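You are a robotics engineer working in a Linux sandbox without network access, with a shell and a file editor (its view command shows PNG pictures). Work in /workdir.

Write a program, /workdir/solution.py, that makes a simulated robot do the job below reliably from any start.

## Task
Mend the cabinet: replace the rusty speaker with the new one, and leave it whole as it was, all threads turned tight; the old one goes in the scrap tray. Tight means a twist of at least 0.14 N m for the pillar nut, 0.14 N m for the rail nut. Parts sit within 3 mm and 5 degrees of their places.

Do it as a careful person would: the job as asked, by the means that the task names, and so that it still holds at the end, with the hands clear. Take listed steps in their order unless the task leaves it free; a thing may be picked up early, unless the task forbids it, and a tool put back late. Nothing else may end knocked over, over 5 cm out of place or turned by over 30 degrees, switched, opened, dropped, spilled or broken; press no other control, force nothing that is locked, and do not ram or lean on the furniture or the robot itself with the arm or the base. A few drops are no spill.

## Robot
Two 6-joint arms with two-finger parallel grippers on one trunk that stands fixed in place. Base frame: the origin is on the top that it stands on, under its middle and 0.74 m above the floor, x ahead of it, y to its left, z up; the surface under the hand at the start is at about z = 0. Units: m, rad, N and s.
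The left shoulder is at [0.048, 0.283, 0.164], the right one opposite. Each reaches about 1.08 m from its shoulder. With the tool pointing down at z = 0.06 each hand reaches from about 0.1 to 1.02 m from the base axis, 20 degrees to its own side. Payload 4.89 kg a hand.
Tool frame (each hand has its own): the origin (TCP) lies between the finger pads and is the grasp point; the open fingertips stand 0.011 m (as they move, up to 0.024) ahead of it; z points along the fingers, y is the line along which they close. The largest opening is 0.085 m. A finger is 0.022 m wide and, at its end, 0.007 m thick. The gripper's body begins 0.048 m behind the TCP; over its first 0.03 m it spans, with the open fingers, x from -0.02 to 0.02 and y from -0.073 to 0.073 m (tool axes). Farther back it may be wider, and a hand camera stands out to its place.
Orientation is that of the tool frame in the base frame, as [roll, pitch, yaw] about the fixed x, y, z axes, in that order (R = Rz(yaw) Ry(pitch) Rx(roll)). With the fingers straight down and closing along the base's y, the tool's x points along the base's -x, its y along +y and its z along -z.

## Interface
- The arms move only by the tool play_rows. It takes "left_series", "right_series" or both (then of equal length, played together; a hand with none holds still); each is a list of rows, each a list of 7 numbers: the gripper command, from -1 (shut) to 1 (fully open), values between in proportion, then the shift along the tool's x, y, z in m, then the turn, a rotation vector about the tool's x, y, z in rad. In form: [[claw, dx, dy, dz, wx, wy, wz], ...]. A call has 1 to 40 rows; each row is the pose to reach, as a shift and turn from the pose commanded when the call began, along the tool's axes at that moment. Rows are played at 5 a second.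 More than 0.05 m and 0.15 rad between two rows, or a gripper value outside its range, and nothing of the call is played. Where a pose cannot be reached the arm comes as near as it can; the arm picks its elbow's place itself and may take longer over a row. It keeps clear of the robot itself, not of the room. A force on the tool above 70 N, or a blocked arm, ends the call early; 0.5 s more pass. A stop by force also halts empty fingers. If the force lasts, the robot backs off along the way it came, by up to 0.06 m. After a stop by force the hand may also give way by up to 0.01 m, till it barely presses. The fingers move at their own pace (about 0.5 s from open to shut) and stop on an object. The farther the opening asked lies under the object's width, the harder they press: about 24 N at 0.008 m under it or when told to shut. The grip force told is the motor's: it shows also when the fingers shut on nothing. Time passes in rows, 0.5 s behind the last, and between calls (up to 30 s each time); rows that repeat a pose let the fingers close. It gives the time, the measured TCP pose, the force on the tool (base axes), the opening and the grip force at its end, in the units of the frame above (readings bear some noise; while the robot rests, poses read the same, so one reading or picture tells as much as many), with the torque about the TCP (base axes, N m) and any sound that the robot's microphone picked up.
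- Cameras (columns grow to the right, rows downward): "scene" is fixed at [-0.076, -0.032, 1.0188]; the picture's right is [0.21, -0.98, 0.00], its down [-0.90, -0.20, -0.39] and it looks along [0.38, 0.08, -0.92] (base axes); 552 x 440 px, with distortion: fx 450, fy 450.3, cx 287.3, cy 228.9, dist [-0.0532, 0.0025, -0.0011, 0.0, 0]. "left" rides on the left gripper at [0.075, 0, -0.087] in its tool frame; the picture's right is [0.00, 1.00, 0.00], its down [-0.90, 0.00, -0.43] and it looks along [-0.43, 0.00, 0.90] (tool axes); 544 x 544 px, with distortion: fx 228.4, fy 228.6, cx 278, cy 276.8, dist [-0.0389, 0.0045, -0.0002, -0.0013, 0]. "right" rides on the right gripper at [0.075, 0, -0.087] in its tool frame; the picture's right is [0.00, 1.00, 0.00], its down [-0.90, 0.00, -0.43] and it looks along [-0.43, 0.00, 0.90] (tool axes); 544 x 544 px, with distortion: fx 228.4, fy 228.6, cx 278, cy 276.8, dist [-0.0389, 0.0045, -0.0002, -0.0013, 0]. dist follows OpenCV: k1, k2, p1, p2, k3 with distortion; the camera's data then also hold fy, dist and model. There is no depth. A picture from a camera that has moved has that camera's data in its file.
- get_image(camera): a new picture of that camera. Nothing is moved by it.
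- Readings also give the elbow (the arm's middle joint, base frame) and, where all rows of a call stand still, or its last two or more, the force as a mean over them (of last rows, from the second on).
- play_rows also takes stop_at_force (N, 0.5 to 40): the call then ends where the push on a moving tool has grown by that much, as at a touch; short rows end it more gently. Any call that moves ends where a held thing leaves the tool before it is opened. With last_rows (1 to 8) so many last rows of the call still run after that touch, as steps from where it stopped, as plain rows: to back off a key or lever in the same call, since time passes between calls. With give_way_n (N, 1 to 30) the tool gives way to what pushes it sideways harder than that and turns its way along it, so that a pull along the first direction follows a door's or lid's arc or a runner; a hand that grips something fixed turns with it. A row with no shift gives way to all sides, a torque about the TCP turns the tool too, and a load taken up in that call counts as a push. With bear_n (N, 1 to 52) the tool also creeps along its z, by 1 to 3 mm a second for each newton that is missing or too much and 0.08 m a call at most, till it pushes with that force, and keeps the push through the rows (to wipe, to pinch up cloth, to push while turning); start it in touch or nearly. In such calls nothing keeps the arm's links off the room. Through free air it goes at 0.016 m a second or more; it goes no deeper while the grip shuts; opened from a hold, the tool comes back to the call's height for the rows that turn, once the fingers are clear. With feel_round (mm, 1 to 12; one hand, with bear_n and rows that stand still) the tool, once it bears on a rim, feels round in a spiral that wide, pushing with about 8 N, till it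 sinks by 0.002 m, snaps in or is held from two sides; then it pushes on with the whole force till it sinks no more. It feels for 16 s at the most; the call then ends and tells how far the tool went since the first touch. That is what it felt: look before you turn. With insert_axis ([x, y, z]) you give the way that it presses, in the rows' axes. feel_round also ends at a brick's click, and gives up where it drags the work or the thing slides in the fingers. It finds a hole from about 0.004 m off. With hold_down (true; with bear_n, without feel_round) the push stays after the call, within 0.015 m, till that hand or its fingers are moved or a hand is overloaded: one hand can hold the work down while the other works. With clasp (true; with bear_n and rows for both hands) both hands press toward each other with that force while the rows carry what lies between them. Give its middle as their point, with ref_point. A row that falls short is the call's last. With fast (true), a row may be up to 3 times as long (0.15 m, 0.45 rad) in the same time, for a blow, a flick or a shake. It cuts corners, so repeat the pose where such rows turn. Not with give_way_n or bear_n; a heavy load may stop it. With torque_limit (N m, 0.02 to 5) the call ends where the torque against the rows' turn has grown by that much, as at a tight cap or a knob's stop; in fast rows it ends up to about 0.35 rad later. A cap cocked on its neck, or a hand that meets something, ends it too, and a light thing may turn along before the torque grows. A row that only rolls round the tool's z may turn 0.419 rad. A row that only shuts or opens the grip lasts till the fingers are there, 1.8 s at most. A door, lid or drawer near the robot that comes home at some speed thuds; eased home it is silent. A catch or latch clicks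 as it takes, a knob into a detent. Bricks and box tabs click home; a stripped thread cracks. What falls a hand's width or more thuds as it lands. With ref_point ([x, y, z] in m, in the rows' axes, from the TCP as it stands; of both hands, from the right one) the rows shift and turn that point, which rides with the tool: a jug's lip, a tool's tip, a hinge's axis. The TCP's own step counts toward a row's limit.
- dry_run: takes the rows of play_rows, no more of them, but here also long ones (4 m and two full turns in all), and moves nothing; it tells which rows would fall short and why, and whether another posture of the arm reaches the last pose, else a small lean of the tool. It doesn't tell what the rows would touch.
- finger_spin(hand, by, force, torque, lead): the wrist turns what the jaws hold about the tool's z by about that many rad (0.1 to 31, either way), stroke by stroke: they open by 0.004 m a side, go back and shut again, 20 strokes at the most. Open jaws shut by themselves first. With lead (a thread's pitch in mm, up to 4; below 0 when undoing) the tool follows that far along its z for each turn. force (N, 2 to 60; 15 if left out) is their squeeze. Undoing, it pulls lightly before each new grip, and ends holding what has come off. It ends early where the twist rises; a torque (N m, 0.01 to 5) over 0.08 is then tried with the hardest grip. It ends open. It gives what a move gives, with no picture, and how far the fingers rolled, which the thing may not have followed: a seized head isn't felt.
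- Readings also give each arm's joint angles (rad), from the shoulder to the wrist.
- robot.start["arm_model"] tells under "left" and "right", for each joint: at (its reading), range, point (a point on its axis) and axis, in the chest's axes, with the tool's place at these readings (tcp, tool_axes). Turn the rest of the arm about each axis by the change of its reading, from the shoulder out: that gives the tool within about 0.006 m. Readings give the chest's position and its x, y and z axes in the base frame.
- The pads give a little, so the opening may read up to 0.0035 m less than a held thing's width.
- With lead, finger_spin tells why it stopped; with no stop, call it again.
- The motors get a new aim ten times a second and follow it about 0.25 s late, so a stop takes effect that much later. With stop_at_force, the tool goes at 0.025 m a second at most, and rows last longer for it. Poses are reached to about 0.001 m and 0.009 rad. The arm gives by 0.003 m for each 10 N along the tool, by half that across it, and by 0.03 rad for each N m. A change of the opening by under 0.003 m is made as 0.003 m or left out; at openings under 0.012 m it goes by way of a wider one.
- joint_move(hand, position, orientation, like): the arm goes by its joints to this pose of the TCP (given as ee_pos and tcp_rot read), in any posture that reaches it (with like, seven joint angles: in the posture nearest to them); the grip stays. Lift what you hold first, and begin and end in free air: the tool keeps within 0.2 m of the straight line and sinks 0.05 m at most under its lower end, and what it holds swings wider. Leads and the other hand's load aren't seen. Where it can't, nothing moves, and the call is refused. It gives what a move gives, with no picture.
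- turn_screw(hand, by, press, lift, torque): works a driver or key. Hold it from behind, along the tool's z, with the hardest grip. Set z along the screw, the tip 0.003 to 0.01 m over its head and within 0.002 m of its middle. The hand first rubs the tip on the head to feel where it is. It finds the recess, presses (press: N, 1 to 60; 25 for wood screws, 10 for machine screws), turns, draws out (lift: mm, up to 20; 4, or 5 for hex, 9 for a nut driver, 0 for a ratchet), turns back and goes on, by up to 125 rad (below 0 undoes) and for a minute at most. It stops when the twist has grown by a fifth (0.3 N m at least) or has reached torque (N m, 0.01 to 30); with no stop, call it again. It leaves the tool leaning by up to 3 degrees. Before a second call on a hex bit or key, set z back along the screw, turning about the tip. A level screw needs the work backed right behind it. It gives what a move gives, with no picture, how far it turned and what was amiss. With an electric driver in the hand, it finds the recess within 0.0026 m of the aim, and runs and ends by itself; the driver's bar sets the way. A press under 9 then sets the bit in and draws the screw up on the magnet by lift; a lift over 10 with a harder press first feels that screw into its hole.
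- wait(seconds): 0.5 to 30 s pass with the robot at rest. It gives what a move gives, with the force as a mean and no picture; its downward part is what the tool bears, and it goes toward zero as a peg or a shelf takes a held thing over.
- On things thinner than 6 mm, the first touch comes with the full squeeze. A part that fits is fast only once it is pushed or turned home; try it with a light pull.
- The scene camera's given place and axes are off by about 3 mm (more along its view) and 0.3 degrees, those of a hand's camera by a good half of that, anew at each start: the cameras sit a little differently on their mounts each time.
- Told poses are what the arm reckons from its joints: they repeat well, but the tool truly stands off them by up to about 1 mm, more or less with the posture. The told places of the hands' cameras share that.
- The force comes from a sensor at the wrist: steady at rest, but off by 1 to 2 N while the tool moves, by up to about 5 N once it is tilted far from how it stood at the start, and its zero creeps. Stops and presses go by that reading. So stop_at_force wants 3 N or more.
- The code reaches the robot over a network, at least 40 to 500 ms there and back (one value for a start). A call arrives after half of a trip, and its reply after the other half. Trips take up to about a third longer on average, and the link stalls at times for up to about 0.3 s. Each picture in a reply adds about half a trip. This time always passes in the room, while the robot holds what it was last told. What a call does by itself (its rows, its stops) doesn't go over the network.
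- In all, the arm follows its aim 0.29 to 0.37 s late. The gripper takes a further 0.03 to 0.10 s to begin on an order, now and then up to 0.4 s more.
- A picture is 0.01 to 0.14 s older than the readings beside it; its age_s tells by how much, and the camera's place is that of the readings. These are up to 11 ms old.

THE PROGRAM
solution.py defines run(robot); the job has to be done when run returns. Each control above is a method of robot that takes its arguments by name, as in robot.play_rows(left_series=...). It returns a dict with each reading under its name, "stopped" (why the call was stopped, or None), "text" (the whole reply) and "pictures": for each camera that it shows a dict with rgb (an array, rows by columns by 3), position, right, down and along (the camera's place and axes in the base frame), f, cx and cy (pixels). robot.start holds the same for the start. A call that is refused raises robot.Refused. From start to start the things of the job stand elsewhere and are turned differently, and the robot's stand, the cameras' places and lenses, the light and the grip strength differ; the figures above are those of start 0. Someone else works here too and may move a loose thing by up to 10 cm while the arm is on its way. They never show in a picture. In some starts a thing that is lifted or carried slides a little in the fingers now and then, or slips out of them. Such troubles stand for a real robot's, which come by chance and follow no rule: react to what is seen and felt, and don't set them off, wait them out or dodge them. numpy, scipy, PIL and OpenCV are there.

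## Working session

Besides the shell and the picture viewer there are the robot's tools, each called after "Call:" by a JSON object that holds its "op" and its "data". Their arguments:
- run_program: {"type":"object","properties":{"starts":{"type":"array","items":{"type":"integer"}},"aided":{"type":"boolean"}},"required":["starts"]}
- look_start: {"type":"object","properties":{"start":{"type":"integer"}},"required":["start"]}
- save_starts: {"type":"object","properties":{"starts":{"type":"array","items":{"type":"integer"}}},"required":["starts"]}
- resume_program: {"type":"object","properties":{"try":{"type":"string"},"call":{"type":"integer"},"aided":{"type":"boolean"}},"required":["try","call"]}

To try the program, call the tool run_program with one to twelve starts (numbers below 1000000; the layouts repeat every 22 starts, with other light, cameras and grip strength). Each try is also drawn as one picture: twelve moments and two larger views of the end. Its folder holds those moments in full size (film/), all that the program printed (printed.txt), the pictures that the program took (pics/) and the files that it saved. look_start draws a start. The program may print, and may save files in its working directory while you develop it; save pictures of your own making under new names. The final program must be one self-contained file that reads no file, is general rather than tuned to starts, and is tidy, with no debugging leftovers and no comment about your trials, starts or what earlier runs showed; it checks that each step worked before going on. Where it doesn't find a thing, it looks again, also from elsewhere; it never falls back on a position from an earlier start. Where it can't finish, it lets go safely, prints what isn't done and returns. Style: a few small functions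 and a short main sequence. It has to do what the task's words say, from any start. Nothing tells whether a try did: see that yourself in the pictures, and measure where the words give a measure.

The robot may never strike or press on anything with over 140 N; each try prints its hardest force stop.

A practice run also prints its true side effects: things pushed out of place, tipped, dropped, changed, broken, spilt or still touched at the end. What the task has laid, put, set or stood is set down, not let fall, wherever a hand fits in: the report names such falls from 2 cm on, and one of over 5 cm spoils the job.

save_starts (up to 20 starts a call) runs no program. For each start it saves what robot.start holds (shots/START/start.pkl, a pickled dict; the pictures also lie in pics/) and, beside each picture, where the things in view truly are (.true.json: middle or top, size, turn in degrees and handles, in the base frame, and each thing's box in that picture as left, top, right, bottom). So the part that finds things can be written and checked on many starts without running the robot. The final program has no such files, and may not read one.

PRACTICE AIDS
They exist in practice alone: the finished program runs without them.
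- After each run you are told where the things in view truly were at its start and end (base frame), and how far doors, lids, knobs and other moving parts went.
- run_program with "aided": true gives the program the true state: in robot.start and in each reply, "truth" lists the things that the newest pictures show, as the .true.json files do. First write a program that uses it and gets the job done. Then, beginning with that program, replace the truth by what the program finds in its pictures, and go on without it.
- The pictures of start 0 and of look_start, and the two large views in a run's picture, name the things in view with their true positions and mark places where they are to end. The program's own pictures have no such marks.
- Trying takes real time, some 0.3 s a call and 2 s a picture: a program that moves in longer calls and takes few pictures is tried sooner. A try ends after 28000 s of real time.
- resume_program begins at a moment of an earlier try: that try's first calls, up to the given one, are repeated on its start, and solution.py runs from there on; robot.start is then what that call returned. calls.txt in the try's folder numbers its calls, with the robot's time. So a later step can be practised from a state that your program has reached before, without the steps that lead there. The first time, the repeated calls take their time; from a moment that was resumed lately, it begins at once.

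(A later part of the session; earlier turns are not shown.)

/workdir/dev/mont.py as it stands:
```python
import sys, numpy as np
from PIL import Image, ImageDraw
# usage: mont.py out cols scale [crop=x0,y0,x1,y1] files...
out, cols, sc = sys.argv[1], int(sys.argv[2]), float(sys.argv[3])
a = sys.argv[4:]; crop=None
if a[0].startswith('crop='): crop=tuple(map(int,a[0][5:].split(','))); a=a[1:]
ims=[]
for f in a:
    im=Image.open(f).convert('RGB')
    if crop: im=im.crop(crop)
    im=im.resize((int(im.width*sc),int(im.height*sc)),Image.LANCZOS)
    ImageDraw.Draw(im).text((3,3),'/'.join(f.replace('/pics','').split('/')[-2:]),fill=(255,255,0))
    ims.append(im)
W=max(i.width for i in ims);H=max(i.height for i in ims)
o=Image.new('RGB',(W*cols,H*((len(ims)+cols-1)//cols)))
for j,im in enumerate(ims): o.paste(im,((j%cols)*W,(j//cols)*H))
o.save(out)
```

```bash
cd /workdir && sed -n 420,1100p dev/sol.py
```

```text
    return pose(z=ray[2] * (top - middle)[:2] @ ray[:2] / (ray[:2] @ ray[:2])) @ part.held


def bare(view, spot, kind):
    """Whether nothing but the mat shows where a thing would stand."""
    points = placed(spot, kind.outline[:, :3] * [1, 1, 0] * np.array([0.3, 0.7, 1.2])[:, None, None])
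    return view.shows(points).all() and not_mat(view.colours(points)).mean() < 0.45


def calibrate(views, tops):
    """The camera's true mount and the nuts' tops, from pictures that show them from several sides, or None."""
    sightings = [(view, i, bore(view, top, 0.01)) for view in views for i, top in enumerate(tops)]
    sightings = [(view, i, view.project(middle)) for view, i, middle in sightings if middle is not None]

    def misfit(x):
        points = x[6:].reshape(-1, 3)
        return np.concatenate([view.set_mount(x[:6]).project(points[i]) - pixel for view, i, pixel in sightings]
                              + [x[:3] * 50, x[3:6] * 33, (points[:, 2] - tops[:, 2]) * 330])
    result = least_squares(misfit, np.r_[np.zeros(6), tops.ravel()], x_scale=1e-3, loss="soft_l1", f_scale=0.2)
    if len(sightings) < 10 or np.median(abs(result.fun)) > 0.3:
        return None
    return result.x[:6], result.x[6:].reshape(-1, 3)


# ---------------------------------------------------------------- moving

def row(opening, z=0.0, roll=0.0):
    return [[opening, 0, 0, z, 0, 0, roll]]


def rolls(opening, start, end, z=0.0):
    """Rows that roll the wrist, counter-clockwise as seen from above."""
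    return [row(opening, z, a)[0] for a in np.linspace(start, end, int(abs(end - start) / 0.41) + 2)[1:]]


class Hand:
    """One arm with its gripper and camera. Its rows are in the hand's axes, with the opening in m."""

    def __init__(self, robot, side):
        self.robot, self.side = robot, side
        self.mount, self.asked, self.part = np.zeros(6), 0.085, None
        self.gains = white_balance(robot.start["pictures"][side]["rgb"].astype(float))
        self.read(robot.start)
        self.aim = self.pose

    def read(self, reply):
        r = {name[len(self.side) + 1:]: value for name, value in reply.items() if name.startswith(self.side)}
        self.pose = pose(*r["ee_pos"], rotation=Rotation.from_euler("xyz", r["tcp_rot"]).as_matrix()) @ FLIP
        self.width, self.push, self.twist = r["width"], r.get("mean force", r["wrist_force"])[2], r["ft_torque"][2]
        self.room_cw, self.room_ccw = np.abs(r.get("joints allow a turn about the tool's z of", [0, 0]))
        joints = r["joint angles"]
        self.wrist = (joints[0] - joints[6]) * (1 if self.side == "right" else -1) - np.pi

    def play(self, rows, **options):
        """Plays the rows and tells whether they were stopped."""
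        series = [[min(w / 0.0425 - 1, 1.0), x, -y, -z, a, -b, -c] for w, x, y, z, a, b, c in np.array(rows, float).tolist()]
        reply = self.robot.play_rows(**{self.side + "_series": series}, **options)
        self.read(reply)
        self.asked, last = rows[-1][0], pose(*rows[-1][1:4], rotation=turned(rows[-1][4:]))
        self.aim = self.aim @ last
        if reply["stopped"] or "bear_n" in options or np.abs(self.aim - self.pose).max() > 0.03:
            self.aim = self.pose
        if self.part and self.width < self.part.kind.width - 0.005:
            raise Astray(f"the {self.part.name} slipped out of the fingers")
        return bool(reply["stopped"])

    def go(self, target, opening=None, step=0.048, **options):
        """Moves straight to the pose and tells whether a touch stopped it."""
        yaws = [nearest(heading(T), self.wrist) for T in (self.aim, target)]
        if abs(yaws[1] - yaws[0]) > 0.3:
            yaws[1] = nearest(yaws[1], WRIST_MIDDLE)
        ends = [np.r_[T[:3, 3], yaw, Rotation.from_matrix((pose(yaw=-yaw) @ T)[:3, :3]).as_rotvec()]
                for T, yaw in zip((self.aim, target), yaws)]
        change = ends[1] - ends[0]
        n = int(max(np.linalg.norm(change[:3]) / step, np.linalg.norm(change[3:]) / 0.14)) + 1
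        way = [pose(*v[:4]) @ pose(rotation=turned(v[4:])) for v in np.linspace(*ends, n + 1)[1:]]
        for i in range(0, n, 20):
            steps = [inv(self.aim) @ T for T in way[i:i + 20]]
            rows = [[opening or self.asked, *T[:3, 3], *Rotation.from_matrix(T[:3, :3]).as_rotvec()] for T in steps]
            if self.play(rows, **options):
                if options:
                    return True
                break
        if np.linalg.norm(self.pose[:3, 3] - target[:3, 3]) > 0.02:
            raise Trouble("the hand did not get where it was sent")
        return False

    def touch(self, target):
        return self.go(target, step=0.003, stop_at_force=4)

    def rise(self, z=HIGH):
        if self.aim[2, 3] < z - 0.003:
            self.go(at_height(self.aim, z))

    def travel(self, target, opening=None):
        """Goes up, across and down to the pose."""
        self.rise()
        above = at_height(target, max(HIGH, target[2, 3]))
        if opening or np.abs(above - self.aim).max() > 0.003:
            self.go(above, opening)
        if target[2, 3] < HIGH - 0.003:
            self.go(target)

    def grip(self, opening):
        self.play(row(opening) * 2)

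    def roll(self, by, **options):
        return self.play(rolls(self.asked, 0, by), **options)

    def picture(self):
        """Takes a picture, whose camera data also tell the hand's pose exactly."""
        view = View(self.robot.get_image(camera=self.side)["pictures"][self.side], self.mount, self.gains, self.width)
        self.aim = view.hand
        return view

    def look(self):
        """Takes a picture and measures in it how the part is held."""
        view = self.picture()
        if self.part:
            self.part.held = in_hand(view, self.part)
        return view

    def look_round(self):
        """Pictures from three sides of what lies under the hand."""
        views = []
        for yaw in WRIST_MIDDLE + np.array([1.6, 0, -1.6]):
            self.travel(pose(*self.aim[:2, 3], 0.29, yaw))
            views.append(self.look())
        return views

    def hold(self, part):
        """Shuts on the part under the hand."""
        self.grip(SHUT)
        if abs(self.width - part.kind.width) > 0.004:
            raise Astray(f"the fingers missed the {part.name}")
        self.part, part.held = part, inv(part.kind.grasp)

    def let_go(self, part):
        self.part = None
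        self.grip(part.kind.opening)

    def lift(self):
        """Draws the held part up gently, off whatever it stood on."""
        start = self.aim
        if self.go(pose(z=0.025) @ start, step=0.005, stop_at_force=6 if self.part.kind in NUTS else 15):
            self.go(start)
            raise Astray(f"the {self.part.name} doesn't come free")

    def carrying(self, T):
        """The hand's pose that puts the held part at T."""
        return T @ inv(self.part.held)


# ---------------------------------------------------------------- threads

def on_thread(hand, slack):
    """Whether the thread holds the gripped nut against a light pull. slack is the reading with no load."""
    hand.play(row(SHUT, 0.002) * 3)
    return hand.push - slack < -2.2


def unscrew(hand, kind):
    """Turns the nut under the open hand off its stud and ends holding it."""
    hand.play(row(kind.opening) * 3)
    slack, z = hand.push, 0.0
    for _ in range(12):
        back, on = 0.05 - hand.room_cw, hand.room_ccw - 0.05
        hand.play(row(kind.opening, z) + rolls(kind.opening, 0, back, z) + row(kind.opening, z, back)
                  + row(SHUT, z, back) + rolls(SHUT, back, on, z) + row(SHUT, z + PITCH + 0.002, on) * 3)
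        z = -0.002
        if hand.push - slack > -2.2:
            if not on_thread(hand, slack):
                return
            z = -0.004
    hand.grip(kind.opening)
    raise Trouble("a nut doesn't come off")


def run_down(hand, kind):
    """Turns the nut under the open hand down its thread until it meets its seat."""
    turn = 0.0
    for _ in range(12):
        back = np.floor(hand.room_ccw / EIGHTH) * EIGHTH
        hand.play(row(kind.opening) + rolls(kind.opening, 0, back) + row(kind.opening, 0, back)
                  + row(SLIPPING, 0, back) + row(SLIPPING, -0.0007, back) * 2)
        start = hand.wrist
        stopped = hand.roll(0.05 - hand.room_cw, torque_limit=0.15)
        turn += start - hand.wrist
        if stopped and turn > 34:
            return
    hand.grip(kind.opening)
    raise Trouble("a nut doesn't reach its seat")


def tighten(hand, kind):
    """Grips the seated nut hard and turns it on in small steps until the twist is well over what is asked."""
    hand.grip(kind.opening)
    for _ in range(3):
        if hand.room_cw < 2 * EIGHTH:
            hand.roll(2 * EIGHTH)
        hand.grip(SHUT)
        twists, most = [], 0.0
        while len(twists) < 15 and most < 0.24:
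            hand.play(row(SHUT, 0, -0.1) * 3)
            twists.append(hand.twist)
            most = max(most, sum(twists[-3:]) / 3)
        hand.grip(kind.opening)
        if most > 0.17:
            return
    raise Trouble("a nut doesn't get tight")


# ---------------------------------------------------------------- the job

class Job:
    def __init__(self, robot):
        self.hand, self.other_hand = Hand(robot, "right"), Hand(robot, "left")
        corners = (1, 1), (1, -1), (-1, -1), (-1, 1)
        self.rail_nuts = [Part("rail nut", RAIL_NUT, pose(0.129 * x, 0, 0.096), 0.1075) for x in (1, -1)]
        self.pillar_nuts = [Part("pillar nut", PILLAR_NUT, pose(0.042 * x, 0.042 * y, 0.019), 0.0307) for x, y in corners]
        self.rail = Part("rail", RAIL, pose(z=0.084), 0.1075)
        self.old = Part("rusty speaker", OLD_SPEAKER, pose(z=0.016), 0.0307)
        self.new = Part("new speaker", SPEAKER, pose(z=0.016), 0.0307)
        self.rim = self.cabinet = self.rim_to_cabinet = None

    def search(self, name, kind, near=None, others=()):
        """Yields the poses at which a thing shows, looking first where it was last seen, then from one place after another."""
        last = near
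        for lookout in LOOKOUTS * 2:
            for place in [lookout] if last is None else [at_height(last, 0.24), lookout]:
                self.hand.travel(place)
                guess, reach = (pose(*place[:2, 3], 0, -1.6), 0.4) if near is None else (near, 0.25)
                last = find(self.hand.look(), kind, guess, reach, others)
                if last is not None:
                    yield last
                    break
        raise Trouble(f"the {name} isn't found")

    def survey(self):
        """Clears the left arm away, finds the things and measures the camera's mount on the pillar nuts."""
        hand = self.hand
        for way in (pose(0.4, 0.15, 0.55, -np.pi), pose(0.15, 0.1, 0.66, -3.85), pose(-0.02, 0.14, 0.68, -4.55)):
            self.other_hand.go(way)
        hand.rise(0.36)
        for rim in self.search("cabinet", CABINET):
            views = [hand.look()]
            hand.travel(at_height(rim, HIGH))
            for by in (1.5, -3.0, 1.5):
                hand.roll(by)
                views.append(hand.look())
            measured = calibrate(views, np.array([placed(rim @ nut.home, PILLAR_NUT.top) for nut in self.pillar_nuts]))
            if measured:
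                break
        hand.mount, tops = measured
        along = tops[0] + tops[1] - tops[2] - tops[3]
        self.cabinet = pose(*tops.mean(0)[:2], 0, np.arctan2(along[1], along[0]))
        self.rim = fit(views[-1].set_mount(hand.mount), RIM, self.cabinet)[0]
        self.rim_to_cabinet = inv(self.rim) @ self.cabinet

    def parked_nuts(self, but):
        return [nut for nut in self.rail_nuts + self.pillar_nuts if nut is not but and nut.at is not None]

    def free_spot(self, part):
        """A bare place on the mat for a nut or the rail."""
        for lookout in pose(0.34, -0.33, 0.32, -1.8), pose(0.45, -0.42, 0.34, -np.pi):
            self.hand.travel(lookout)
            view = self.hand.look()
            for spot in NUT_SPOTS if part.kind in NUTS else RAIL_SPOTS:
                if bare(view, spot, part.kind) and all(apart(spot, nut.at) > 0.04 for nut in self.parked_nuts(part)):
                    return spot
        raise Trouble(f"there is no room for the {part.name}")

    def find_cabinet(self):
        """Measures the cabinet's pose from right above it, where its rim always looks the same."""
        elsewhere = self.search("cabinet", CABINET, self.rim)
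        while True:
            self.hand.travel(at_height(self.rim, HIGH))
            view = self.hand.look()
            rim, agree = fit(view, RIM, self.rim)
            if agree > 0.5 and apart(rim, self.rim) < 0.006:
                self.rim, self.cabinet = rim, rim @ self.rim_to_cabinet
                return view
            self.rim = next(elsewhere)

    def take_out(self, part):
        """Takes a part off its studs in the cabinet."""
        hand, kind = self.hand, part.kind
        self.find_cabinet()
        home = pose(z=THREAD * part.loose) @ self.cabinet @ part.home
        hand.travel(pose(z=0.035) @ home @ kind.grasp, kind.opening)
        view = hand.look()
        T = refine(view, kind, home) if kind in NUTS else home if stands_at(view, kind, home) else None
        if T is None or hand.go(T @ kind.grasp, step=0.005, stop_at_force=8):
            raise Astray(f"the {part.name} isn't in its place")
        if kind in NUTS:
            unscrew(hand, kind)
            part.loose = True
        hand.hold(part)
        hand.lift()
        if kind in NUTS:
            hand.roll(heading(T) - hand.wrist)

    def note_terminal(self):
        """The new speaker's terminal has to point where the old one's does."""
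        yaw = terminal_yaw(self.find_cabinet(), self.cabinet @ self.old.home)
        if yaw is None:
            self.hand.travel(self.cabinet @ pose(z=HIGH, yaw=np.pi))
            yaw = terminal_yaw(self.hand.look(), self.cabinet @ self.old.home)
        if yaw is None:
            raise Trouble("the old speaker's terminal doesn't show")
        quarters = np.round((yaw - heading(self.cabinet)) / (np.pi / 2))
        self.old.home = self.new.home = pose(*self.old.home[:3, 3], quarters * np.pi / 2)

    def pick_up(self, part, near=None):
        """Finds a part on the bench and takes it."""
        hand, kind = self.hand, part.kind
        near = part.at if near is None else near
        others = [placed(nut.at, nut.kind.top) for nut in self.parked_nuts(part)]
        for T in self.search(part.name, kind, near, others):
            hand.travel(at_height(T @ kind.grasp, 0.11), kind.opening)
            T = find(hand.look(), kind, T, 0.02)
            if T is not None:
                hand.go(pose(z=0.02) @ T @ kind.grasp)
                if not hand.go(T @ kind.grasp, step=0.005, stop_at_force=8):
                    break
        hand.hold(part)
        if kind in NUTS:
            view = hand.picture()
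            seen = refine(view, kind, T)
            part.held = part.held if seen is None else inv(view.hand) @ seen
        hand.lift()
        if part.at is None:
            part.at = T

    def take_fallen(self, part, T):
        """Takes a speaker or rail that rests on something at about T. One that has to be fitted gets a new, exact grasp."""
        hand, kind = self.hand, part.kind
        hand.travel(T @ pose(z=0.05) @ kind.grasp, kind.opening + 0.01)
        seen = settle(hand.look(), kind, T, [0])
        hand.go((T if seen is None else seen) @ kind.grasp, step=0.005, stop_at_force=6)
        hand.hold(part)
        hand.lift()
        hand.rise()
        hand.go(pose(*hand.aim[:3, 3], heading(hand.aim)))
        if part is not self.old:
            self.park(part)
            self.pick_up(part)

    def retrieve(self, part):
        """Takes a part anew from wherever it has come to lie."""
        hand, kind = self.hand, part.kind
        near = pose(*hand.pose[:2, 3], 0, heading(hand.pose))
        if kind not in NUTS:
            T = locate(hand.look_round(), kind, near)
            if T is not None:
                top = placed(T, kind.top)
                if top[2] > kind.top[2] + 0.006:
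                    return self.take_fallen(part, T)
                near = pose(*top[:2], 0, heading(T))
        elif apart(near, self.cabinet @ part.home) < 0.02:
            try:
                return self.take_out(part)
            except Astray as trouble:
                print(trouble)
                hand.let_go(part)
        self.pick_up(part, near)

    def set_down(self, part):
        """Lowers the held part until it stands in its place on the bench, lets go and checks that it stays."""
        hand, T = self.hand, part.at
        hand.look()
        hand.go(hand.carrying(pose(z=0.012) @ T))
        for _ in range(3):
            if hand.touch(hand.carrying(pose(z=-0.008) @ T)) and (hand.pose @ part.held)[2, 3] < T[2, 3] + 0.003:
                break
        hand.let_go(part)
        hand.rise(0.12)
        view = hand.look()
        if not stands_at(view, part.kind, T):
            raise Astray(f"the {part.name} doesn't stand where it was put")
        return view

    def park(self, part):
        self.hand.travel(at_height(self.hand.carrying(part.at), HIGH))
        self.set_down(part)

    def scrap(self, part):
        """Sets the held speaker down in the tray."""
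        hand, elsewhere = self.hand, self.search("scrap tray", TRAY)
        while True:
            tray = at_height(part.at, 0)
            hand.travel(hand.carrying(pose(z=0.05) @ tray))
            if refine(hand.look(), TRAY, tray) is not None:
                break
            part.at = at_height(next(elsewhere), TRAY_FLOOR)
        if refine(self.set_down(part), TRAY, tray) is None:
            raise Astray(f"the {part.name} isn't in the tray")

    def line_up(self, part, T):
        """Moves the held part to T, correcting by sight until its holes stand true."""
        hand, ends = self.hand, part.kind.outline[:, :3] * [1, 1, 0]
        for _ in range(4):
            hand.go(hand.carrying(T))
            if np.abs(placed(hand.look().hand @ part.held, ends) - placed(T, ends))[:, :2].max() < 0.0004:
                return

    def put_over_studs(self, part):
        """Lowers the held part over its studs, feeling round for them if need be. Tells whether it went down."""
        hand = self.hand
        self.find_cabinet()
        T = self.cabinet @ part.home
        self.line_up(part, at_height(T, part.stud_top + 0.008))
        hand.touch(hand.carrying(at_height(T, part.stud_top - 0.005)))
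        if (hand.pose @ part.held)[2, 3] > part.stud_top - 0.0035:
            hand.play(row(hand.asked) * 2, bear_n=6, feel_round=3)
        tilt = lean(part.held)
        sunk = (hand.look().hand @ part.held)[2, 3] < part.stud_top - 0.0035
        if not sunk or abs(lean(part.held) - tilt) > 0.02:
            return False
        rest = T[2, 3] + THREAD * part.loose
        if hand.push < 3:
            hand.touch(pose(z=rest - 0.004 - (hand.aim @ part.held)[2, 3]) @ hand.aim)
        return abs((hand.pose @ part.held)[2, 3] - rest) < 0.0025

    def put_in(self, part):
        """Puts the held part into its place; a nut is started on its thread."""
        hand, kind = self.hand, part.kind
        hand.play(row(hand.asked) * 3)
        slack = hand.push
        for _ in range(3):
            if self.put_over_studs(part):
                if kind not in NUTS:
                    return
                hand.play(rolls(SHUT, 0, -2 * EIGHTH, -0.0005))
                if on_thread(hand, slack):
                    hand.play(row(SHUT, -0.002))
                    return
            hand.lift()
        self.park(part)
        raise Astray(f"the {part.name} doesn't go onto its studs")

    def fasten(self, part):
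        """Lets go of a part in its place, checks that it sits there, and turns a nut down tight."""
        hand, kind, T = self.hand, part.kind, self.cabinet @ part.home
        hand.let_go(part)
        if kind in NUTS:
            top = bore(hand.look(), placed(T, kind.top + [0, 0, THREAD - PITCH / 4]))
            if top is not None:
                hand.go(pose(*top[:2], top[2] - kind.top[2], heading(hand.aim)) @ kind.grasp)
            run_down(hand, kind)
            tighten(hand, kind)
            hand.rise(hand.aim[2, 3] + 0.03)
            hand.roll(heading(T) - hand.wrist)
        else:
            hand.rise(hand.aim[2, 3] + 0.04)
            if not stands_at(hand.look(), kind, T):
                raise Astray(f"the {part.name} doesn't sit in its place")

    def move(self, part, take, *steps):
        """Takes a part and does the steps with it, taking it anew whenever it goes astray."""
        for _ in range(6):
            try:
                for step in take, *steps:
                    step(part)
                return
            except Astray as trouble:
                print(trouble)
                self.hand.let_go(part)
                take = self.retrieve
        raise Trouble(f"the {part.name} keeps going astray")

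    def remove(self, part):
        part.at = self.free_spot(part)
        self.move(part, self.take_out, self.park)

    def discard(self, part):
        part.at = at_height(next(self.search("scrap tray", TRAY)), TRAY_FLOOR)
        self.note_terminal()
        self.move(part, self.take_out, self.scrap)

    def install(self, part):
        self.move(part, self.pick_up, self.put_in, self.fasten)
        part.at = None

    def finish(self):
        """Sets down whatever is still held and takes the hand clear."""
        if self.hand.part:
            self.park(self.hand.part)
        self.hand.rise(0.3)


def run(robot):
    job = Job(robot)
    steps = [(job.remove, part) for part in [*job.rail_nuts, job.rail, *job.pillar_nuts]] + [(job.discard, job.old)]
    steps += [(job.install, part) for part in [job.new, *job.pillar_nuts, job.rail, *job.rail_nuts]]
    try:
        job.survey()
        while steps:
            action, part = steps[0]
            action(part)
            steps.pop(0)
        print("The speaker is replaced and all nuts are tight.")
    except (Trouble, robot.Refused) as trouble:
        print(f"Stopped: {trouble}. Not done:", ", ".join(f"{action.__name__} {part.name}" for action, part in steps))
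    try:
        job.finish()
    except (Trouble, robot.Refused) as trouble:
        print(f"The hand could not be cleared: {trouble}.")
```

```bash
cd /workdir && cat dev/slip.py dev/mk.py dev/c4.py dev/t3.py dev/ed.py dev/dbg.py; cat dev/exp.py; ls runs
```

```text
import random
class Slipper:
    "opens the fingers at a chosen row of a carry"
    def __init__(s, hand):
        s.hand, s.play, s.left = hand, hand.play, None
        hand.play = s
    def __call__(s, rows, **o):
        h = s.hand
        if s.left is not None and h.part and abs(np.array(rows)[:, 1:]).max() > 0:
            if s.left < len(rows):
                k = s.left; s.left = None
                rows = [list(r) for r in rows[:k + 2]]
                for r in rows[k:]: r[0] = h.part.kind.width + 0.012
                part, h.part = h.part, None
                s.play(rows); s.play(row(SHUT) * 2); h.part = part
                raise Astray('TEST drop')
            s.left -= len(rows)
        return s.play(rows, **o)
def truth(robot, name):
    return [(np.round(np.array(t['centre'])*1e3).tolist(), t['yaw'], t['tilt']) for t in robot.truth if name in t['name']]
# usage: mk.py run expfile : builds solution.py that resumes with the survey's results of that run
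import sys; sys.path.insert(0,'/workdir/dev')
from t3 import *
run,exp=sys.argv[1:3]
L=open(run+'/log.txt').read().split('\n')
i=[k for k,l in enumerate(L) if '= calibrate' in l][-1]
a=re.match(r'\s*= calibrate (\[[^\]]*\]) (.*)',L[i]); mount=np.array(json.loads(a.group(1)))/1e3; tops=np.array(json.loads(a.group(2)))/1e3
x,y,_,_,_,_,yaw=re.search(r'\((.*)\)',L[i+1]).group(1).split()
rgb=np.array(Image.open(run+'/pics/000_right.png').convert('RGB')).astype(float)
g=white_balance(rgb)
head=f'''
def resumed(robot):
    robot.start = dict(robot.start, pictures={{s: dict(rgb=np.random.rand(9, 9, 3) + 99) for s in ('left', 'right')}})
    for k, v in dict(left_ee_pos=[0, 0, 0]).items(): robot.start.setdefault(k, v)
    job = Job(robot)
    job.hand.gains, job.hand.mount = np.float32({g.tolist()}), np.array({mount.tolist()})
    tops = np.array({tops.tolist()})
    along = tops[0] + tops[1] - tops[2] - tops[3]
    job.cabinet = pose(*tops.mean(0)[:2], 0, np.arctan2(along[1], along[0]))
    job.rim = pose({float(x)/1e3}, {float(y)/1e3}, 0, np.radians({yaw}))
    job.rim_to_cabinet = inv(job.rim) @ job.cabinet
    job.hand.asked = job.hand.width
    return job
def parked(job, parts):
    for nut, spot in zip(job.rail_nuts + job.pillar_nuts, NUT_SPOTS):
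        if nut in parts: nut.at, nut.loose = spot, True
    if job.rail in parts: job.rail.at = RAIL_SPOTS[0]
'''
open('/workdir/solution.py','w').write(open('/workdir/dev/sol.py').read()+open('/workdir/dev/dbg.py').read()+head+open(exp).read())
from t3 import *
import time,sol
def draw(vs,res,kind):
    out=[]
    for v in vs:
        im=np.repeat((v.mask(grey)*255).astype(np.uint8)[...,None],3,2); im=(0.5*im+0.5*v.rgb.clip(0,255)).astype(np.uint8)
        for h,a,s in res:
            p=v.project(np.array([h+a*0.0055,h-a*(kind.top[2]-0.0055)])).round().astype(int)
            cv2.line(im,tuple(p[0]),tuple(p[1]),(255,0,0),1); cv2.circle(im,tuple(p[0]),2,(255,0,0),-1)
        out.append(im)
    return np.hstack(out)
def show(r,kind):
    h,a,s=r; c=h-a*(kind.top[2]/2-0.0055)
    print('centre',(c*1e3).round(1),'tilt %.0f yaw %.0f score %.2f'%(np.degrees(np.arccos(a[2])),np.degrees(np.arctan2(a[1],a[0])),s))
if __name__=='__main__':
    g=white_balance(np.array(Image.open('../runs/014_start66/pics/000_right.png').convert('RGB')).astype(float)); m=mount_of('../runs/014_start66')
    vs=[V('../runs/015_start66/pics/%d_right.png'%k,0.032,m,g) for k in (450,453)]
    others=[np.array([0.223,-0.089,0.081])]; res=[]
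    for i in range(3):
        t=time.time(); r=locate_nut(vs,PILLAR_NUT,pose(0.19,-0.05),others); show(r,PILLAR_NUT); others.append(r[0]); res.append(r); print(time.time()-t)
    r=locate_nut(vs,RAIL_NUT,pose(0.19,-0.05),others); show(r,RAIL_NUT)
    Image.fromarray(draw(vs,res,PILLAR_NUT)).save('/tmp/m.png')
    run='../runs/016_start40'
    vs=[V(run+'/pics/%d_right.png'%k,0.07) for k in (112,119)]
    t=time.time(); T=locate(vs,RAIL,pose(0.19,-0.03,0,-1.61)); print(mm(T),time.time()-t, mm(T@pose(z=0.006)))
import sys,json,re,glob
sys.path.insert(0,'/workdir/dev')
import numpy as np, cv2
from PIL import Image
from sol import *
def mount_of(run):
    for l in open(run+'/log.txt'):
        if '= calibrate' in l: return np.array(json.loads(re.search(r'\[[^\]]*\]',l).group(0)))/1e3
    return np.zeros(6)
def V(f,opening=0.032,mount=None,gains=None):
    c=json.load(open(f.replace('.png','.json')))
    c['rgb']=np.array(Image.open(f).convert('RGB'))
    return View(c, mount_of(f.split('/pics')[0]) if mount is None else mount, white_balance(np.array(Image.open(f.split('/pics')[0]+'/pics/000_right.png').convert('RGB')).astype(float)) if gains is None else gains, opening)
def looks(run):
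    "pairs (picture file, log line, following lines, last width)"
    L=open(run+'/log.txt').read().split('\n'); out=[]; w=0.085
    files=[f for f in sorted(glob.glob(run+'/pics/*_right.png')) if '/000_' not in f]
    for i,l in enumerate(L):
        m=re.search(r' w(\d+\.\d) g',l)
        if m: w=float(m.group(1))/1e3
        if ' LOOK' in l:
            j=i+1
            while j<len(L) and L[j].startswith('    ='): j+=1
            out.append((l,L[i+1:j],w))
    assert len(files)==len(out),(len(files),len(out))
    return [(f,)+o for f,o in zip(files,out)]
def mm(T):
    return 'None' if T is None else '(%.1f %.1f %.1f | %.2f %.2f %.2f)' % (*T[:3, 3] * 1e3, *np.degrees(Rotation.from_matrix(T[:3, :3]).as_euler('xyz')))
class Ed:
    def __init__(s,f='/workdir/dev/sol.py'): s.f=f; s.s=open(f).read()
    def rep(s,a,b):
        assert s.s.count(a)==1,(s.s.count(a),a)
        s.s=s.s.replace(a,b)
    def between(s,a,b,new):
        assert s.s.count(a)==1,(s.s.count(a),a)
        i=s.s.index(a); j=s.s.index(b,i+1)
        s.s=s.s[:i]+new+s.s[j:]
    def save(s): open(s.f,'w').write(s.s)


import sys as _sys
_LOG = open('log.txt', 'w')
def log(*a):
    _LOG.write(' '.join(str(np.round(x, 4).tolist()).replace(' ', '') if isinstance(x, (np.ndarray, float)) else str(x) for x in a) + '\n'); _LOG.flush()
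def mm(T):
    return '(%.1f %.1f %.1f | %.2f %.2f %.2f)' % (*T[:3, 3] * 1e3, *np.degrees(Rotation.from_matrix(T[:3, :3]).as_euler('xyz')))
def _who():
    f, names = _sys._getframe(2), []
    while f and f.f_code.co_name != 'run':
        names.append(f.f_code.co_name); f = f.f_back
    return '.'.join(n for n in names[::-1][-3:] if not n.startswith('_'))
class _Spy:
    def __init__(s, robot): s.r, s.start, s.n, s.truth, s.seen, s.Refused = robot, robot.start, 0, None, {}, robot.Refused
    def __getattr__(s, name):
        def call(**kw):
            r = getattr(s.r, name)(**kw); s.n += 1
            if name == 'get_image':
                s.truth = r.get('truth'); out = []
                for t in s.truth or []:
                    if 'centre' in t and t['name'] != 'leaflet':
                        k = (t['name'], tuple(t['centre']), t['yaw'], t['tilt'])
                        if k not in s.seen: s.seen[k] = 1; out.append('%s %s y%d t%d' % (t['name'][:8], (np.array(t['centre']) * 1e3).round().astype(int).tolist(), t['yaw'], t['tilt']))
                log(s.n, _who(), 'LOOK', '; '.join(out).replace(', ', ','))
            elif 'right_ee_pos' in r:
                g = lambda k: r['right_' + k]
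                extra = [l for l in r['text'].split('\n') if not l.startswith(('left', 'right', 'chest', 't:', 'head', 'stopped')) and l.strip()]
                log(s.n, _who(), 't%.0f' % r['t'], np.array(g('ee_pos')) * 1e3, 'q%.2f' % (g('joint angles')[0] - g('joint angles')[6] - np.pi), 'F', np.round(r.get('right_mean force', g('wrist_force')), 1), 'T', np.array(g('ft_torque')),
                    'w%.1f' % (g('width') * 1e3), 'g%.0f' % g('gripper_force'), {k: v for k, v in kw.items() if 'series' not in k} or '', (r['stopped'] or '').replace('stopped in row ','STOP').replace(' (right hand)','')[:48], [e[-60:] for e in extra] or '')
            return r
        return call
def _trace(name):
    f = globals()[name]
    def _g(*a, **k):
        r = f(*a, **k); show = lambda x: mm(x) if isinstance(x, np.ndarray) and x.shape == (4, 4) else (np.round(x * 1e3, 2).tolist() if isinstance(x, np.ndarray) else (round(float(x), 2) if isinstance(x, float) else x))
        log('    =', name, *([show(x) for x in r] if isinstance(r, tuple) else [show(r)])); return r
    globals()[name] = _g
for _n in ('settle', 'stands_at', 'refine', 'bore', 'in_hand', 'calibrate', 'bare', 'find', 'locate'):
    if _n in globals(): _trace(_n)
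_fit = fit
_best = []
def fit(*a, **k):
    r = _fit(*a, **k)
    if k.get('level', True): log('    = fit', mm(r[0]), round(float(r[1]), 2))
    else: _best.append(round(float(r[1]), 2))
    return r
_settle = settle
def settle(*a):
    _best.clear(); r = _settle(*a); log('    = agree', sorted(set(_best))[::-1][:5]); return r
_run = run
def print(*a):
    log('PRINT', *a); _sys.stdout.write(' '.join(map(str, a)) + '\n')
def run(robot):
    _run(_Spy(robot))

def _run(robot):
    job = resumed(robot); hand = job.hand
    hand.rise(0.2); hand.picture()
    def dry(tag, *Ts):
        steps = [inv(hand.aim) @ T for T in Ts]
        rows = [[0.032, *T[:3, 3], *Rotation.from_matrix(T[:3, :3]).as_rotvec()] for T in steps]
        series = [[min(w / 0.0425 - 1, 1.0), x, -y, -z, a, -b, -c] for w, x, y, z, a, b, c in np.array(rows, float).tolist()]
        print(tag, robot.r.dry_run(right_series=series)['text'][:330].replace('\n', ' '))
    for r in (0.25, 0.23, 0.21, 0.19):
        for yaw in (-1.8, -3.1):
            T = pose(0.06 + r * np.cos(-0.46), -0.42 + r * np.sin(-0.46), 0.027, yaw)
            dry(f'r {r} yaw {yaw}', at_height(T, 0.2), T)
    for r in (0.21, 0.19, 0.17):
        T = pose(0.06 + r * np.cos(-0.46), -0.42 + r * np.sin(-0.46), 0.027, -3.1) @ pose(rotation=turned([0, -0.3, 0]))
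        dry(f'tilted r {r}', at_height(T, 0.2), T)
    for z, phi in ((0.058, 1.47), (0.018, 1.2)):
        T = pose(0.34, -0.575, z, -np.pi) @ pose(rotation=turned([0, -phi, 0]))
        dry(f'level {phi}', pose(0.34, -0.575, 0.2, -np.pi), at_height(T, 0.2), T)
    hand.travel(pose(0.45, -0.5, 0.3, -1.0)); hand.look()
    hand.go(pose(0.45, -0.5, 0.3, -1.6) @ pose(rotation=turned([0, -1.0, 0]))); hand.look()
003_start0
004_start0
005_start10
005_start11
005_start13
005_start14
005_start18
005_start2
005_start20
005_start21
005_start3
005_start5
005_start7
005_start9
006_start0
006_start1
006_start2
006_start3
007_start1
008_start26
008_start28
008_start30
008_start34
009_start26
009_start28
009_start30
009_start34
010_start30
010_start40
010_start41
010_start42
010_start43
010_start44
010_start45
010_start46
011_start47
011_start48
011_start49
011_start50
012_start48
012_start49
012_start50
012_start51
012_start52
012_start53
012_start54
012_start55
012_start56
012_start57
012_start58
012_start59
013_start51
014_start51
014_start58
014_start60
014_start61
014_start62
014_start63
014_start64
014_start65
014_start66
014_start67
014_start68
014_start69
015_start66
016_start30
016_start40
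016_start46
016_start50
016_start70
016_start71
016_start72
016_start73
016_start74
016_start75
016_start76
016_start77
017_start71
018_start71
019_start71
020_start30
020_start40
020_start46
020_start49
020_start72
020_start78
020_start79
020_start80
021_start40
```

View /tmp/m.png

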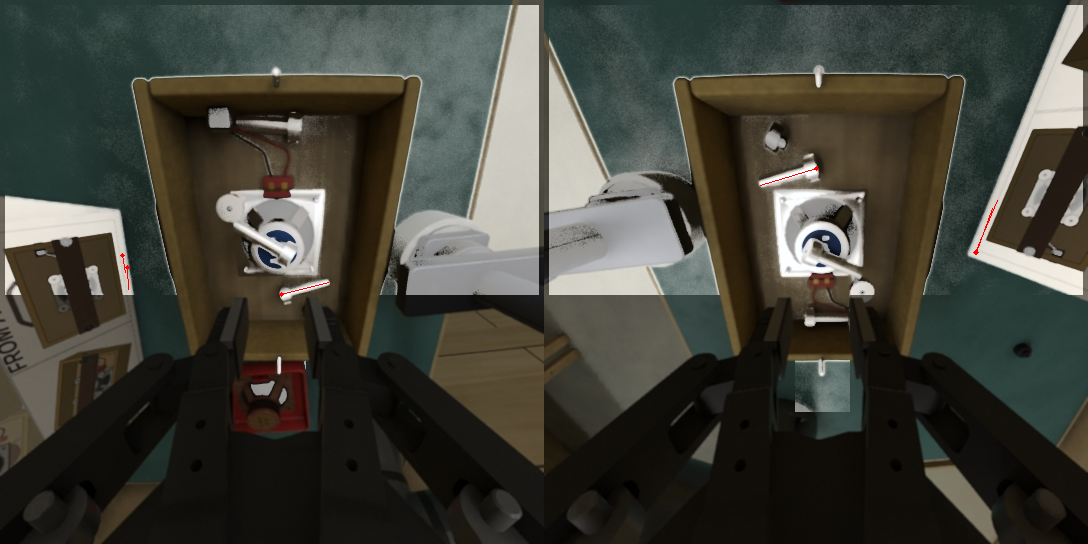

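```bash
cd /workdir && for f in runs/*/log.txt; do grep -H -B3 "slipped" $f | cut -c1-230 | grep -v "    = " ; done | sed 's/runs\///; s/\/log.txt//' | head -120; ls runs/020_start79
```

```text
009_start30-121 lift.go.play t355 [139.2,-108.8,125.2] q0.73 F [0.7,0.4,-0.3] T [-0.07,0.07,0.0] w22.5 g27 {'stop_at_force': 15}  
009_start30-122 take_out.roll.play t357 [139.2,-108.9,124.9] q-1.53 F [0.6,-0.1,-0.5] T [0.0,0.06,-0.01] w22.5 g28   
009_start30-123 rise.go.play t358 [138.9,-109.0,200.3] q-1.53 F [0.4,-0.1,-0.4] T [0.0,0.03,-0.01] w13.5 g0  STOP2: the held thing left the tool; the command 
009_start30:PRINT the pillar nut slipped out of the fingers
010_start40-96 hold.grip.play t295 [231.3,-55.1,100.3] q0.66 F [-0.2,-0.7,-0.6] T [-0.02,0.0,0.0] w24.1 g41   
010_start40-97 lift.go.play t297 [231.4,-54.9,125.1] q0.66 F [-0.1,-0.4,-0.7] T [0.07,-0.01,-0.01] w24.1 g40 {'stop_at_force': 15}  
010_start40-98 take_out.roll.play t299 [231.4,-54.9,124.7] q-1.60 F [0.0,0.0,-0.1] T [-0.01,-0.01,0.0] w13.3 g0  STOP6: the held thing left the tool; the command 
010_start40:PRINT the pillar nut slipped out of the fingers
011_start49-PRINT Stopped: the rail nut doesn't come free. Not done: remove rail nut, remove rail, remove pillar nut, remove pillar nut, remove pillar nut, remove pillar nut, discard rusty speaker, install new speaker
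011_start49-54 rise.go.play t129 [202.0,93.0,200.7] q0.78 F [-0.8,-3.7,-15.1] T [0.08,0.15,0.03] w23.1 g36   
011_start49-55 travel.go.play t132 [264.0,-146.6,204.0] q-0.78 F [0.1,0.3,-0.1] T [-0.06,0.02,-0.01] w12.7 g0  STOP12: the held thing left the tool; the comman ['heard: thud']
011_start49:PRINT The hand could not be cleared: the rail nut slipped out of the fingers.
011_start50-164 take_out.roll.play t454 [170.7,39.1,125.5] q-1.53 F [0.0,0.2,-0.4] T [-0.04,-0.01,0.0] w21.9 g34   
011_start50-165 rise.go.play t455 [170.4,38.9,200.6] q-1.53 F [0.2,0.6,-0.3] T [-0.09,0.02,-0.01] w21.9 g34   
011_start50-166 travel.go.play t458 [327.8,-439.8,199.7] q-1.80 F [-0.5,0.6,0.4] T [-0.12,-0.07,0.0] w12.9 g0  STOP11: the held thing left the tool; the comman ['heard: thud']
011_start50:PRINT the pillar nut slipped out of the fingers
016_start30-216 take_out.go.play t566 [179.2,-65.2,73.0] q-1.53 F [0.1,0.1,0.0] T [-0.02,-0.02,0.01] w75.2 g0 {'stop_at_force': 8}  
016_start30-217 hold.grip.play t568 [178.8,-65.5,73.2] q-1.53 F [-0.3,-0.2,1.6] T [-0.06,-0.39,0.08] w56.0 g34   
016_start30-218 lift.go.play t570 [178.4,-65.0,97.8] q-1.53 F [0.8,0.0,-0.2] T [-0.01,0.08,0.0] w5.5 g4 {'stop_at_force': 15} STOP5: the held thing left the tool; the command 
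016_start30:PRINT the rusty speaker slipped out of the fingers
--
016_start30-248 lift.go.play t611 [60.8,161.2,81.9] q-1.38 F [0.6,0.5,-4.6] T [-0.05,0.04,-0.01] w56.0 g34 {'stop_at_force': 15}  
016_start30-249 move.put_in.play t612 [60.8,161.2,81.8] q-1.38 F [0.4,0.4,-4.7] T [-0.04,0.02,-0.01] w56.0 g33   
016_start30-250 rise.go.play t614 [60.2,161.4,199.5] q-1.38 F [0.8,0.1,-0.7] T [-0.04,0.06,0.0] w0.0 g27  STOP3: the held thing left the tool; the command 
016_start30:PRINT the new speaker slipped out of the fingers
016_start40-81 hold.grip.play t219 [189.7,-31.3,106.7] q-1.61 F [-0.1,-0.2,0.9] T [0.12,-0.06,0.0] w51.8 g42   
016_start40-82 lift.go.play t221 [189.8,-31.6,131.7] q-1.61 F [0.0,-0.1,-1.0] T [0.01,0.02,-0.01] w51.8 g42 {'stop_at_force': 15}  
016_start40-83 rise.go.play t222 [190.0,-31.6,200.0] q-1.61 F [0.1,0.1,-0.1] T [-0.03,0.02,-0.03] w8.3 g4  STOP2: the held thing left the tool; the command 
016_start40:PRINT the rail slipped out of the fingers
016_start46-216 take_out.go.play t617 [184.3,-34.4,72.4] q-1.53 F [1.6,-0.2,0.3] T [0.03,0.25,0.0] w74.8 g0 {'stop_at_force': 8}  
016_start46-217 hold.grip.play t619 [184.1,-34.4,72.4] q-1.53 F [0.8,-0.6,1.3] T [0.08,0.46,0.03] w56.0 g30   
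016_start46-218 lift.go.play t621 [184.2,-34.6,97.5] q-1.53 F [1.6,0.5,-0.5] T [-0.07,0.23,-0.02] w26.4 g4 {'stop_at_force': 15} STOP5: the held thing left the tool; the command 
016_start46:PRINT the rusty speaker slipped out of the fingers
--
016_start46-227 hold.grip.play t634 [184.2,-34.8,72.8] q-1.53 F [1.1,-0.3,1.2] T [-0.1,0.81,0.17] w56.0 g30   
016_start46-228 lift.go.play t636 [183.9,-34.9,97.7] q-1.53 F [0.7,0.0,-4.5] T [-0.01,0.12,-0.01] w56.0 g30 {'stop_at_force': 15}  
016_start46-229 rise.go.play t638 [184.0,-34.7,200.2] q-1.53 F [1.3,0.5,-0.1] T [-0.07,0.21,0.01] w0.0 g23  STOP3: the held thing left the tool; the command ['heard: thud']
016_start46:PRINT the rusty speaker slipped out of the fingers
016_start72-82 lift.go.play t212 [213.7,-20.5,132.4] q-1.54 F [0.0,-0.2,-0.8] T [0.0,0.01,-0.02] w51.9 g25 {'stop_at_force': 15}  
016_start72-83 rise.go.play t213 [213.8,-21.1,200.4] q-1.54 F [0.5,0.5,-1.1] T [-0.1,0.09,-0.02] w51.9 g24   
016_start72-84 travel.go.play t216 [491.5,-491.5,200.0] q-0.80 F [0.2,0.3,0.2] T [-0.06,0.07,0.0] w0.0 g13  STOP12: the held thing left the tool; the comman ['heard: thud']
016_start72:PRINT the rail slipped out of the fingers
--
016_start72-229 hold.grip.play t604 [213.3,-0.6,72.8] q-1.53 F [-0.6,-0.3,1.7] T [-0.07,-0.11,-0.01] w56.0 g25   
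016_start72-230 lift.go.play t606 [213.4,-0.6,97.9] q-1.53 F [0.3,-0.1,-3.6] T [0.03,0.06,-0.01] w56.0 g25 {'stop_at_force': 15}  
016_start72-231 rise.go.play t607 [214.0,-0.3,197.7] q-1.53 F [-0.6,-0.5,0.0] T [0.07,-0.06,-0.03] w0.0 g20  STOP3: the held thing left the tool; the command 
016_start72:PRINT the rusty speaker slipped out of the fingers
020_start49-216 hold.grip.play t591 [197.0,-34.6,73.2] q-1.62 F [-0.6,-0.1,1.1] T [0.05,0.05,-0.03] w56.0 g38   
020_start49-217 lift.go.play t593 [196.7,-34.5,98.0] q-1.62 F [-0.5,0.1,-4.9] T [0.01,-0.06,-0.01] w56.0 g39 {'stop_at_force': 15}  
020_start49-218 rise.go.play t595 [196.0,-34.0,200.1] q-1.62 F [-0.2,0.5,-0.7] T [-0.04,-0.02,-0.01] w16.4 g4  STOP3: the held thing left the tool; the command 
020_start49:PRINT the rusty speaker slipped out of the fingers
--
020_start49-230 hold.grip.play t620 [195.8,-34.4,73.4] q-1.61 F [-0.9,-0.0,2.7] T [-0.13,0.23,0.12] w56.0 g39   
020_start49-231 lift.go.play t622 [195.8,-34.2,97.7] q-1.61 F [-0.1,0.5,-5.2] T [-0.03,0.0,-0.01] w56.0 g38 {'stop_at_force': 15}  
020_start49-232 rise.go.play t623 [195.2,-34.3,199.6] q-1.61 F [0.1,0.0,-0.5] T [0.04,0.03,0.01] w6.0 g4  STOP3: the held thing left the tool; the command 
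020_start49:PRINT the rusty speaker slipped out of the fingers
--
020_start49-243 take_fallen.go.play t647 [197.1,-33.8,73.3] q-1.62 F [0.0,0.3,0.5] T [-0.01,0.01,0.01] w85.2 g0 {'stop_at_force': 6}  
020_start49-244 hold.grip.play t648 [196.9,-34.0,73.4] q-1.62 F [-0.6,-0.2,1.5] T [0.08,0.46,0.11] w56.0 g39   
020_start49-245 lift.go.play t650 [197.4,-33.3,98.0] q-1.62 F [-0.2,0.3,-0.9] T [-0.02,-0.02,-0.01] w0.0 g18 {'stop_at_force': 15} STOP6: the held thing left the tool; the command 
020_start49:PRINT the rusty speaker slipped out of the fingers
020_start79-429 lift.go.play t1115 [307.2,-304.1,90.5] q-1.80 F [0.9,0.1,-0.5] T [-0.02,0.14,0.0] w0.0 g28 {'stop_at_force': 6} STOP5: the held thing left the tool; the command 
020_start79:PRINT the pillar nut slipped out of the fingers
calls.txt
film
film.png
log.txt
pics
printed.txt
solution.py
```

```bash
cd /workdir && ls shots | head -30; cat shots/0/pics/000_scene.true.json 2>/dev/null | head -c 2500; echo; cat runs/021_start40/printed.txt | cut -c1-420; python3 dev/mont.py /tmp/m.png 2 1 start0/pics/000_scene.png start0/pics/000_right.png $(ls runs/021_start40/pics/*right.png | tail -2)
```

```text
0
1
10
11
12
13
14
15
16
17
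18
19
2
20
21
3
4
5
6
7
8
9
{"time_s": 0.0, "things": [{"name": "practice cabinet", "centre": [0.2, -0.043, 0.054], "size": [0.27, 0.235, 0.107], "yaw": -96.0, "tilt": 0, "foot_top_z": [0.0, 0.107], "box": [240, 228, 388, 361]}, {"name": "new speaker", "centre": [0.081, 0.194, 0.026], "size": [0.104, 0.104, 0.052], "yaw": -62.0, "tilt": 0, "foot_top_z": [0.0, 0.052], "box": [176, 293, 230, 350]}, {"name": "back rail", "centre": [0.187, -0.042, 0.09], "size": [0.278, 0.052, 0.012], "yaw": -96.0, "tilt": 0, "foot_top_z": [0.084, 0.096], "box": [250, 257, 384, 320]}, {"name": "pillar nut", "centre": [0.15, 0.004, 0.05], "size": [0.022, 0.022, 0.062], "yaw": -96.0, "tilt": 0, "foot_top_z": [0.019, 0.081], "box": [286, 296, 297, 311]}, {"name": "pillar nut", "centre": [0.233, -0.004, 0.05], "size": [0.022, 0.022, 0.062], "yaw": -96.0, "tilt": 0, "foot_top_z": [0.019, 0.081], "box": [297, 260, 309, 272]}, {"name": "pillar nut", "centre": [0.141, -0.079, 0.05], "size": [0.022, 0.022, 0.062], "yaw": -96.0, "tilt": 0, "foot_top_z": [0.019, 0.081], "box": [323, 308, 335, 323]}, {"name": "pillar nut", "centre": [0.225, -0.088, 0.05], "size": [0.022, 0.022, 0.062], "yaw": -96.0, "tilt": 0, "foot_top_z": [0.019, 0.081], "box": [334, 271, 346, 283]}, {"name": "rail nut", "centre": [0.2, 0.087, 0.104], "size": [0.022, 0.022, 0.017], "yaw": -96.0, "tilt": 0, "foot_top_z": [0.096, 0.113], "box": [253, 261, 264, 273]}, {"name": "rail nut", "centre": [0.174, -0.17, 0.104], "size": [0.022, 0.022, 0.017], "yaw": -96.0, "tilt": 0, "foot_top_z": [0.096, 0.113], "box": [370, 298, 383, 310]}, {"name": "rusty speaker", "centre": [0.187, -0.042, 0.042], "size": [0.104, 0.104, 0.052], "yaw": -96.0, "tilt": 0, "foot_top_z": [0.016, 0.068], "box": [286, 271, 335, 325]}, {"name": "scrap tray", "top":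 [0.243, 0.25, 0.004], "size": [0.148, 0.138], "yaw": -90.0}, {"name": "leaflet", "centre": [0.521, 0.088, 0.133], "size": [0.42, 0.193, 0.265], "yaw": -104.0, "tilt": 0, "foot_top_z": [0.0, 0.265], "box": [200, 49, 395, 228]}, {"name": "scrap tray", "centre": [0.243, 0.25, 0.014], "size": [0.16, 0.15, 0.028], "yaw": -90.0, "tilt": 0, "foot_top_z": [0.0, 0.028], "box": [156, 212, 238, 286]}]}
r 0.25 yaw -1.8 every row is in reach
r 0.25 yaw -3.1 every row is in reach
r 0.23 yaw -1.8 right hand would fall short: row 2 (row 2: the arm would meet the robot's body; short by 0.022 m and 0.0 rad; no clear posture reaches the last pose from here; it does with the tool turned by [-0.227, -0.14, 0.0] rad about the base axes)
r 0.23 yaw -3.1 right hand would fall short: row 2 (row 2: the arm would meet the robot's body; short by 0.022 m and 0.0 rad; no clear posture reaches the last pose from here; it does with the tool turned by [-0.262, -0.017, 0.0] rad about the base axes)
r 0.21 yaw -1.8 right hand would fall short: row 2 (row 2: the arm would meet the robot's body; short by 0.038 m and 0.0 rad; no clear posture reaches the last pose from here; it does with the tool turned by [-0.262, 0.052, 0.0] rad about the base axes)
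r 0.21 yaw -3.1 right hand would fall short: row 2 (row 2: the arm would meet the robot's body; short by 0.038 m and 0.0 rad; no clear posture reaches the last pose from here; it does with the tool turned by [-0.262, -0.017, 0.0] rad about the base axes)
r 0.19 yaw -1.8 right hand would fall short: row 1, 2 (row 1: the arm would meet the robot's body; short by 0.009 m and 0.0 rad; another posture of the arm reaches the last pose)
r 0.19 yaw -3.1 right hand would fall short: row 1, 2 (row 1: the arm would meet the robot's body; short by 0.008 m and 0.524 rad; another posture of the arm reaches the last pose)
tilted r 0.21 every row is in reach
tilted r 0.19 every row is in reach
tilted r 0.17 right hand would fall short: row 2 (row 2: the arm would meet the robot's body; short by 0.007 m and 0.0 rad; no clear posture reaches the last pose from here; it does with the tool turned by [-0.192, 0.175, 0.052] rad about the base axes)
level 1.47 every row is in reach
level 1.2 every row is in reach
```

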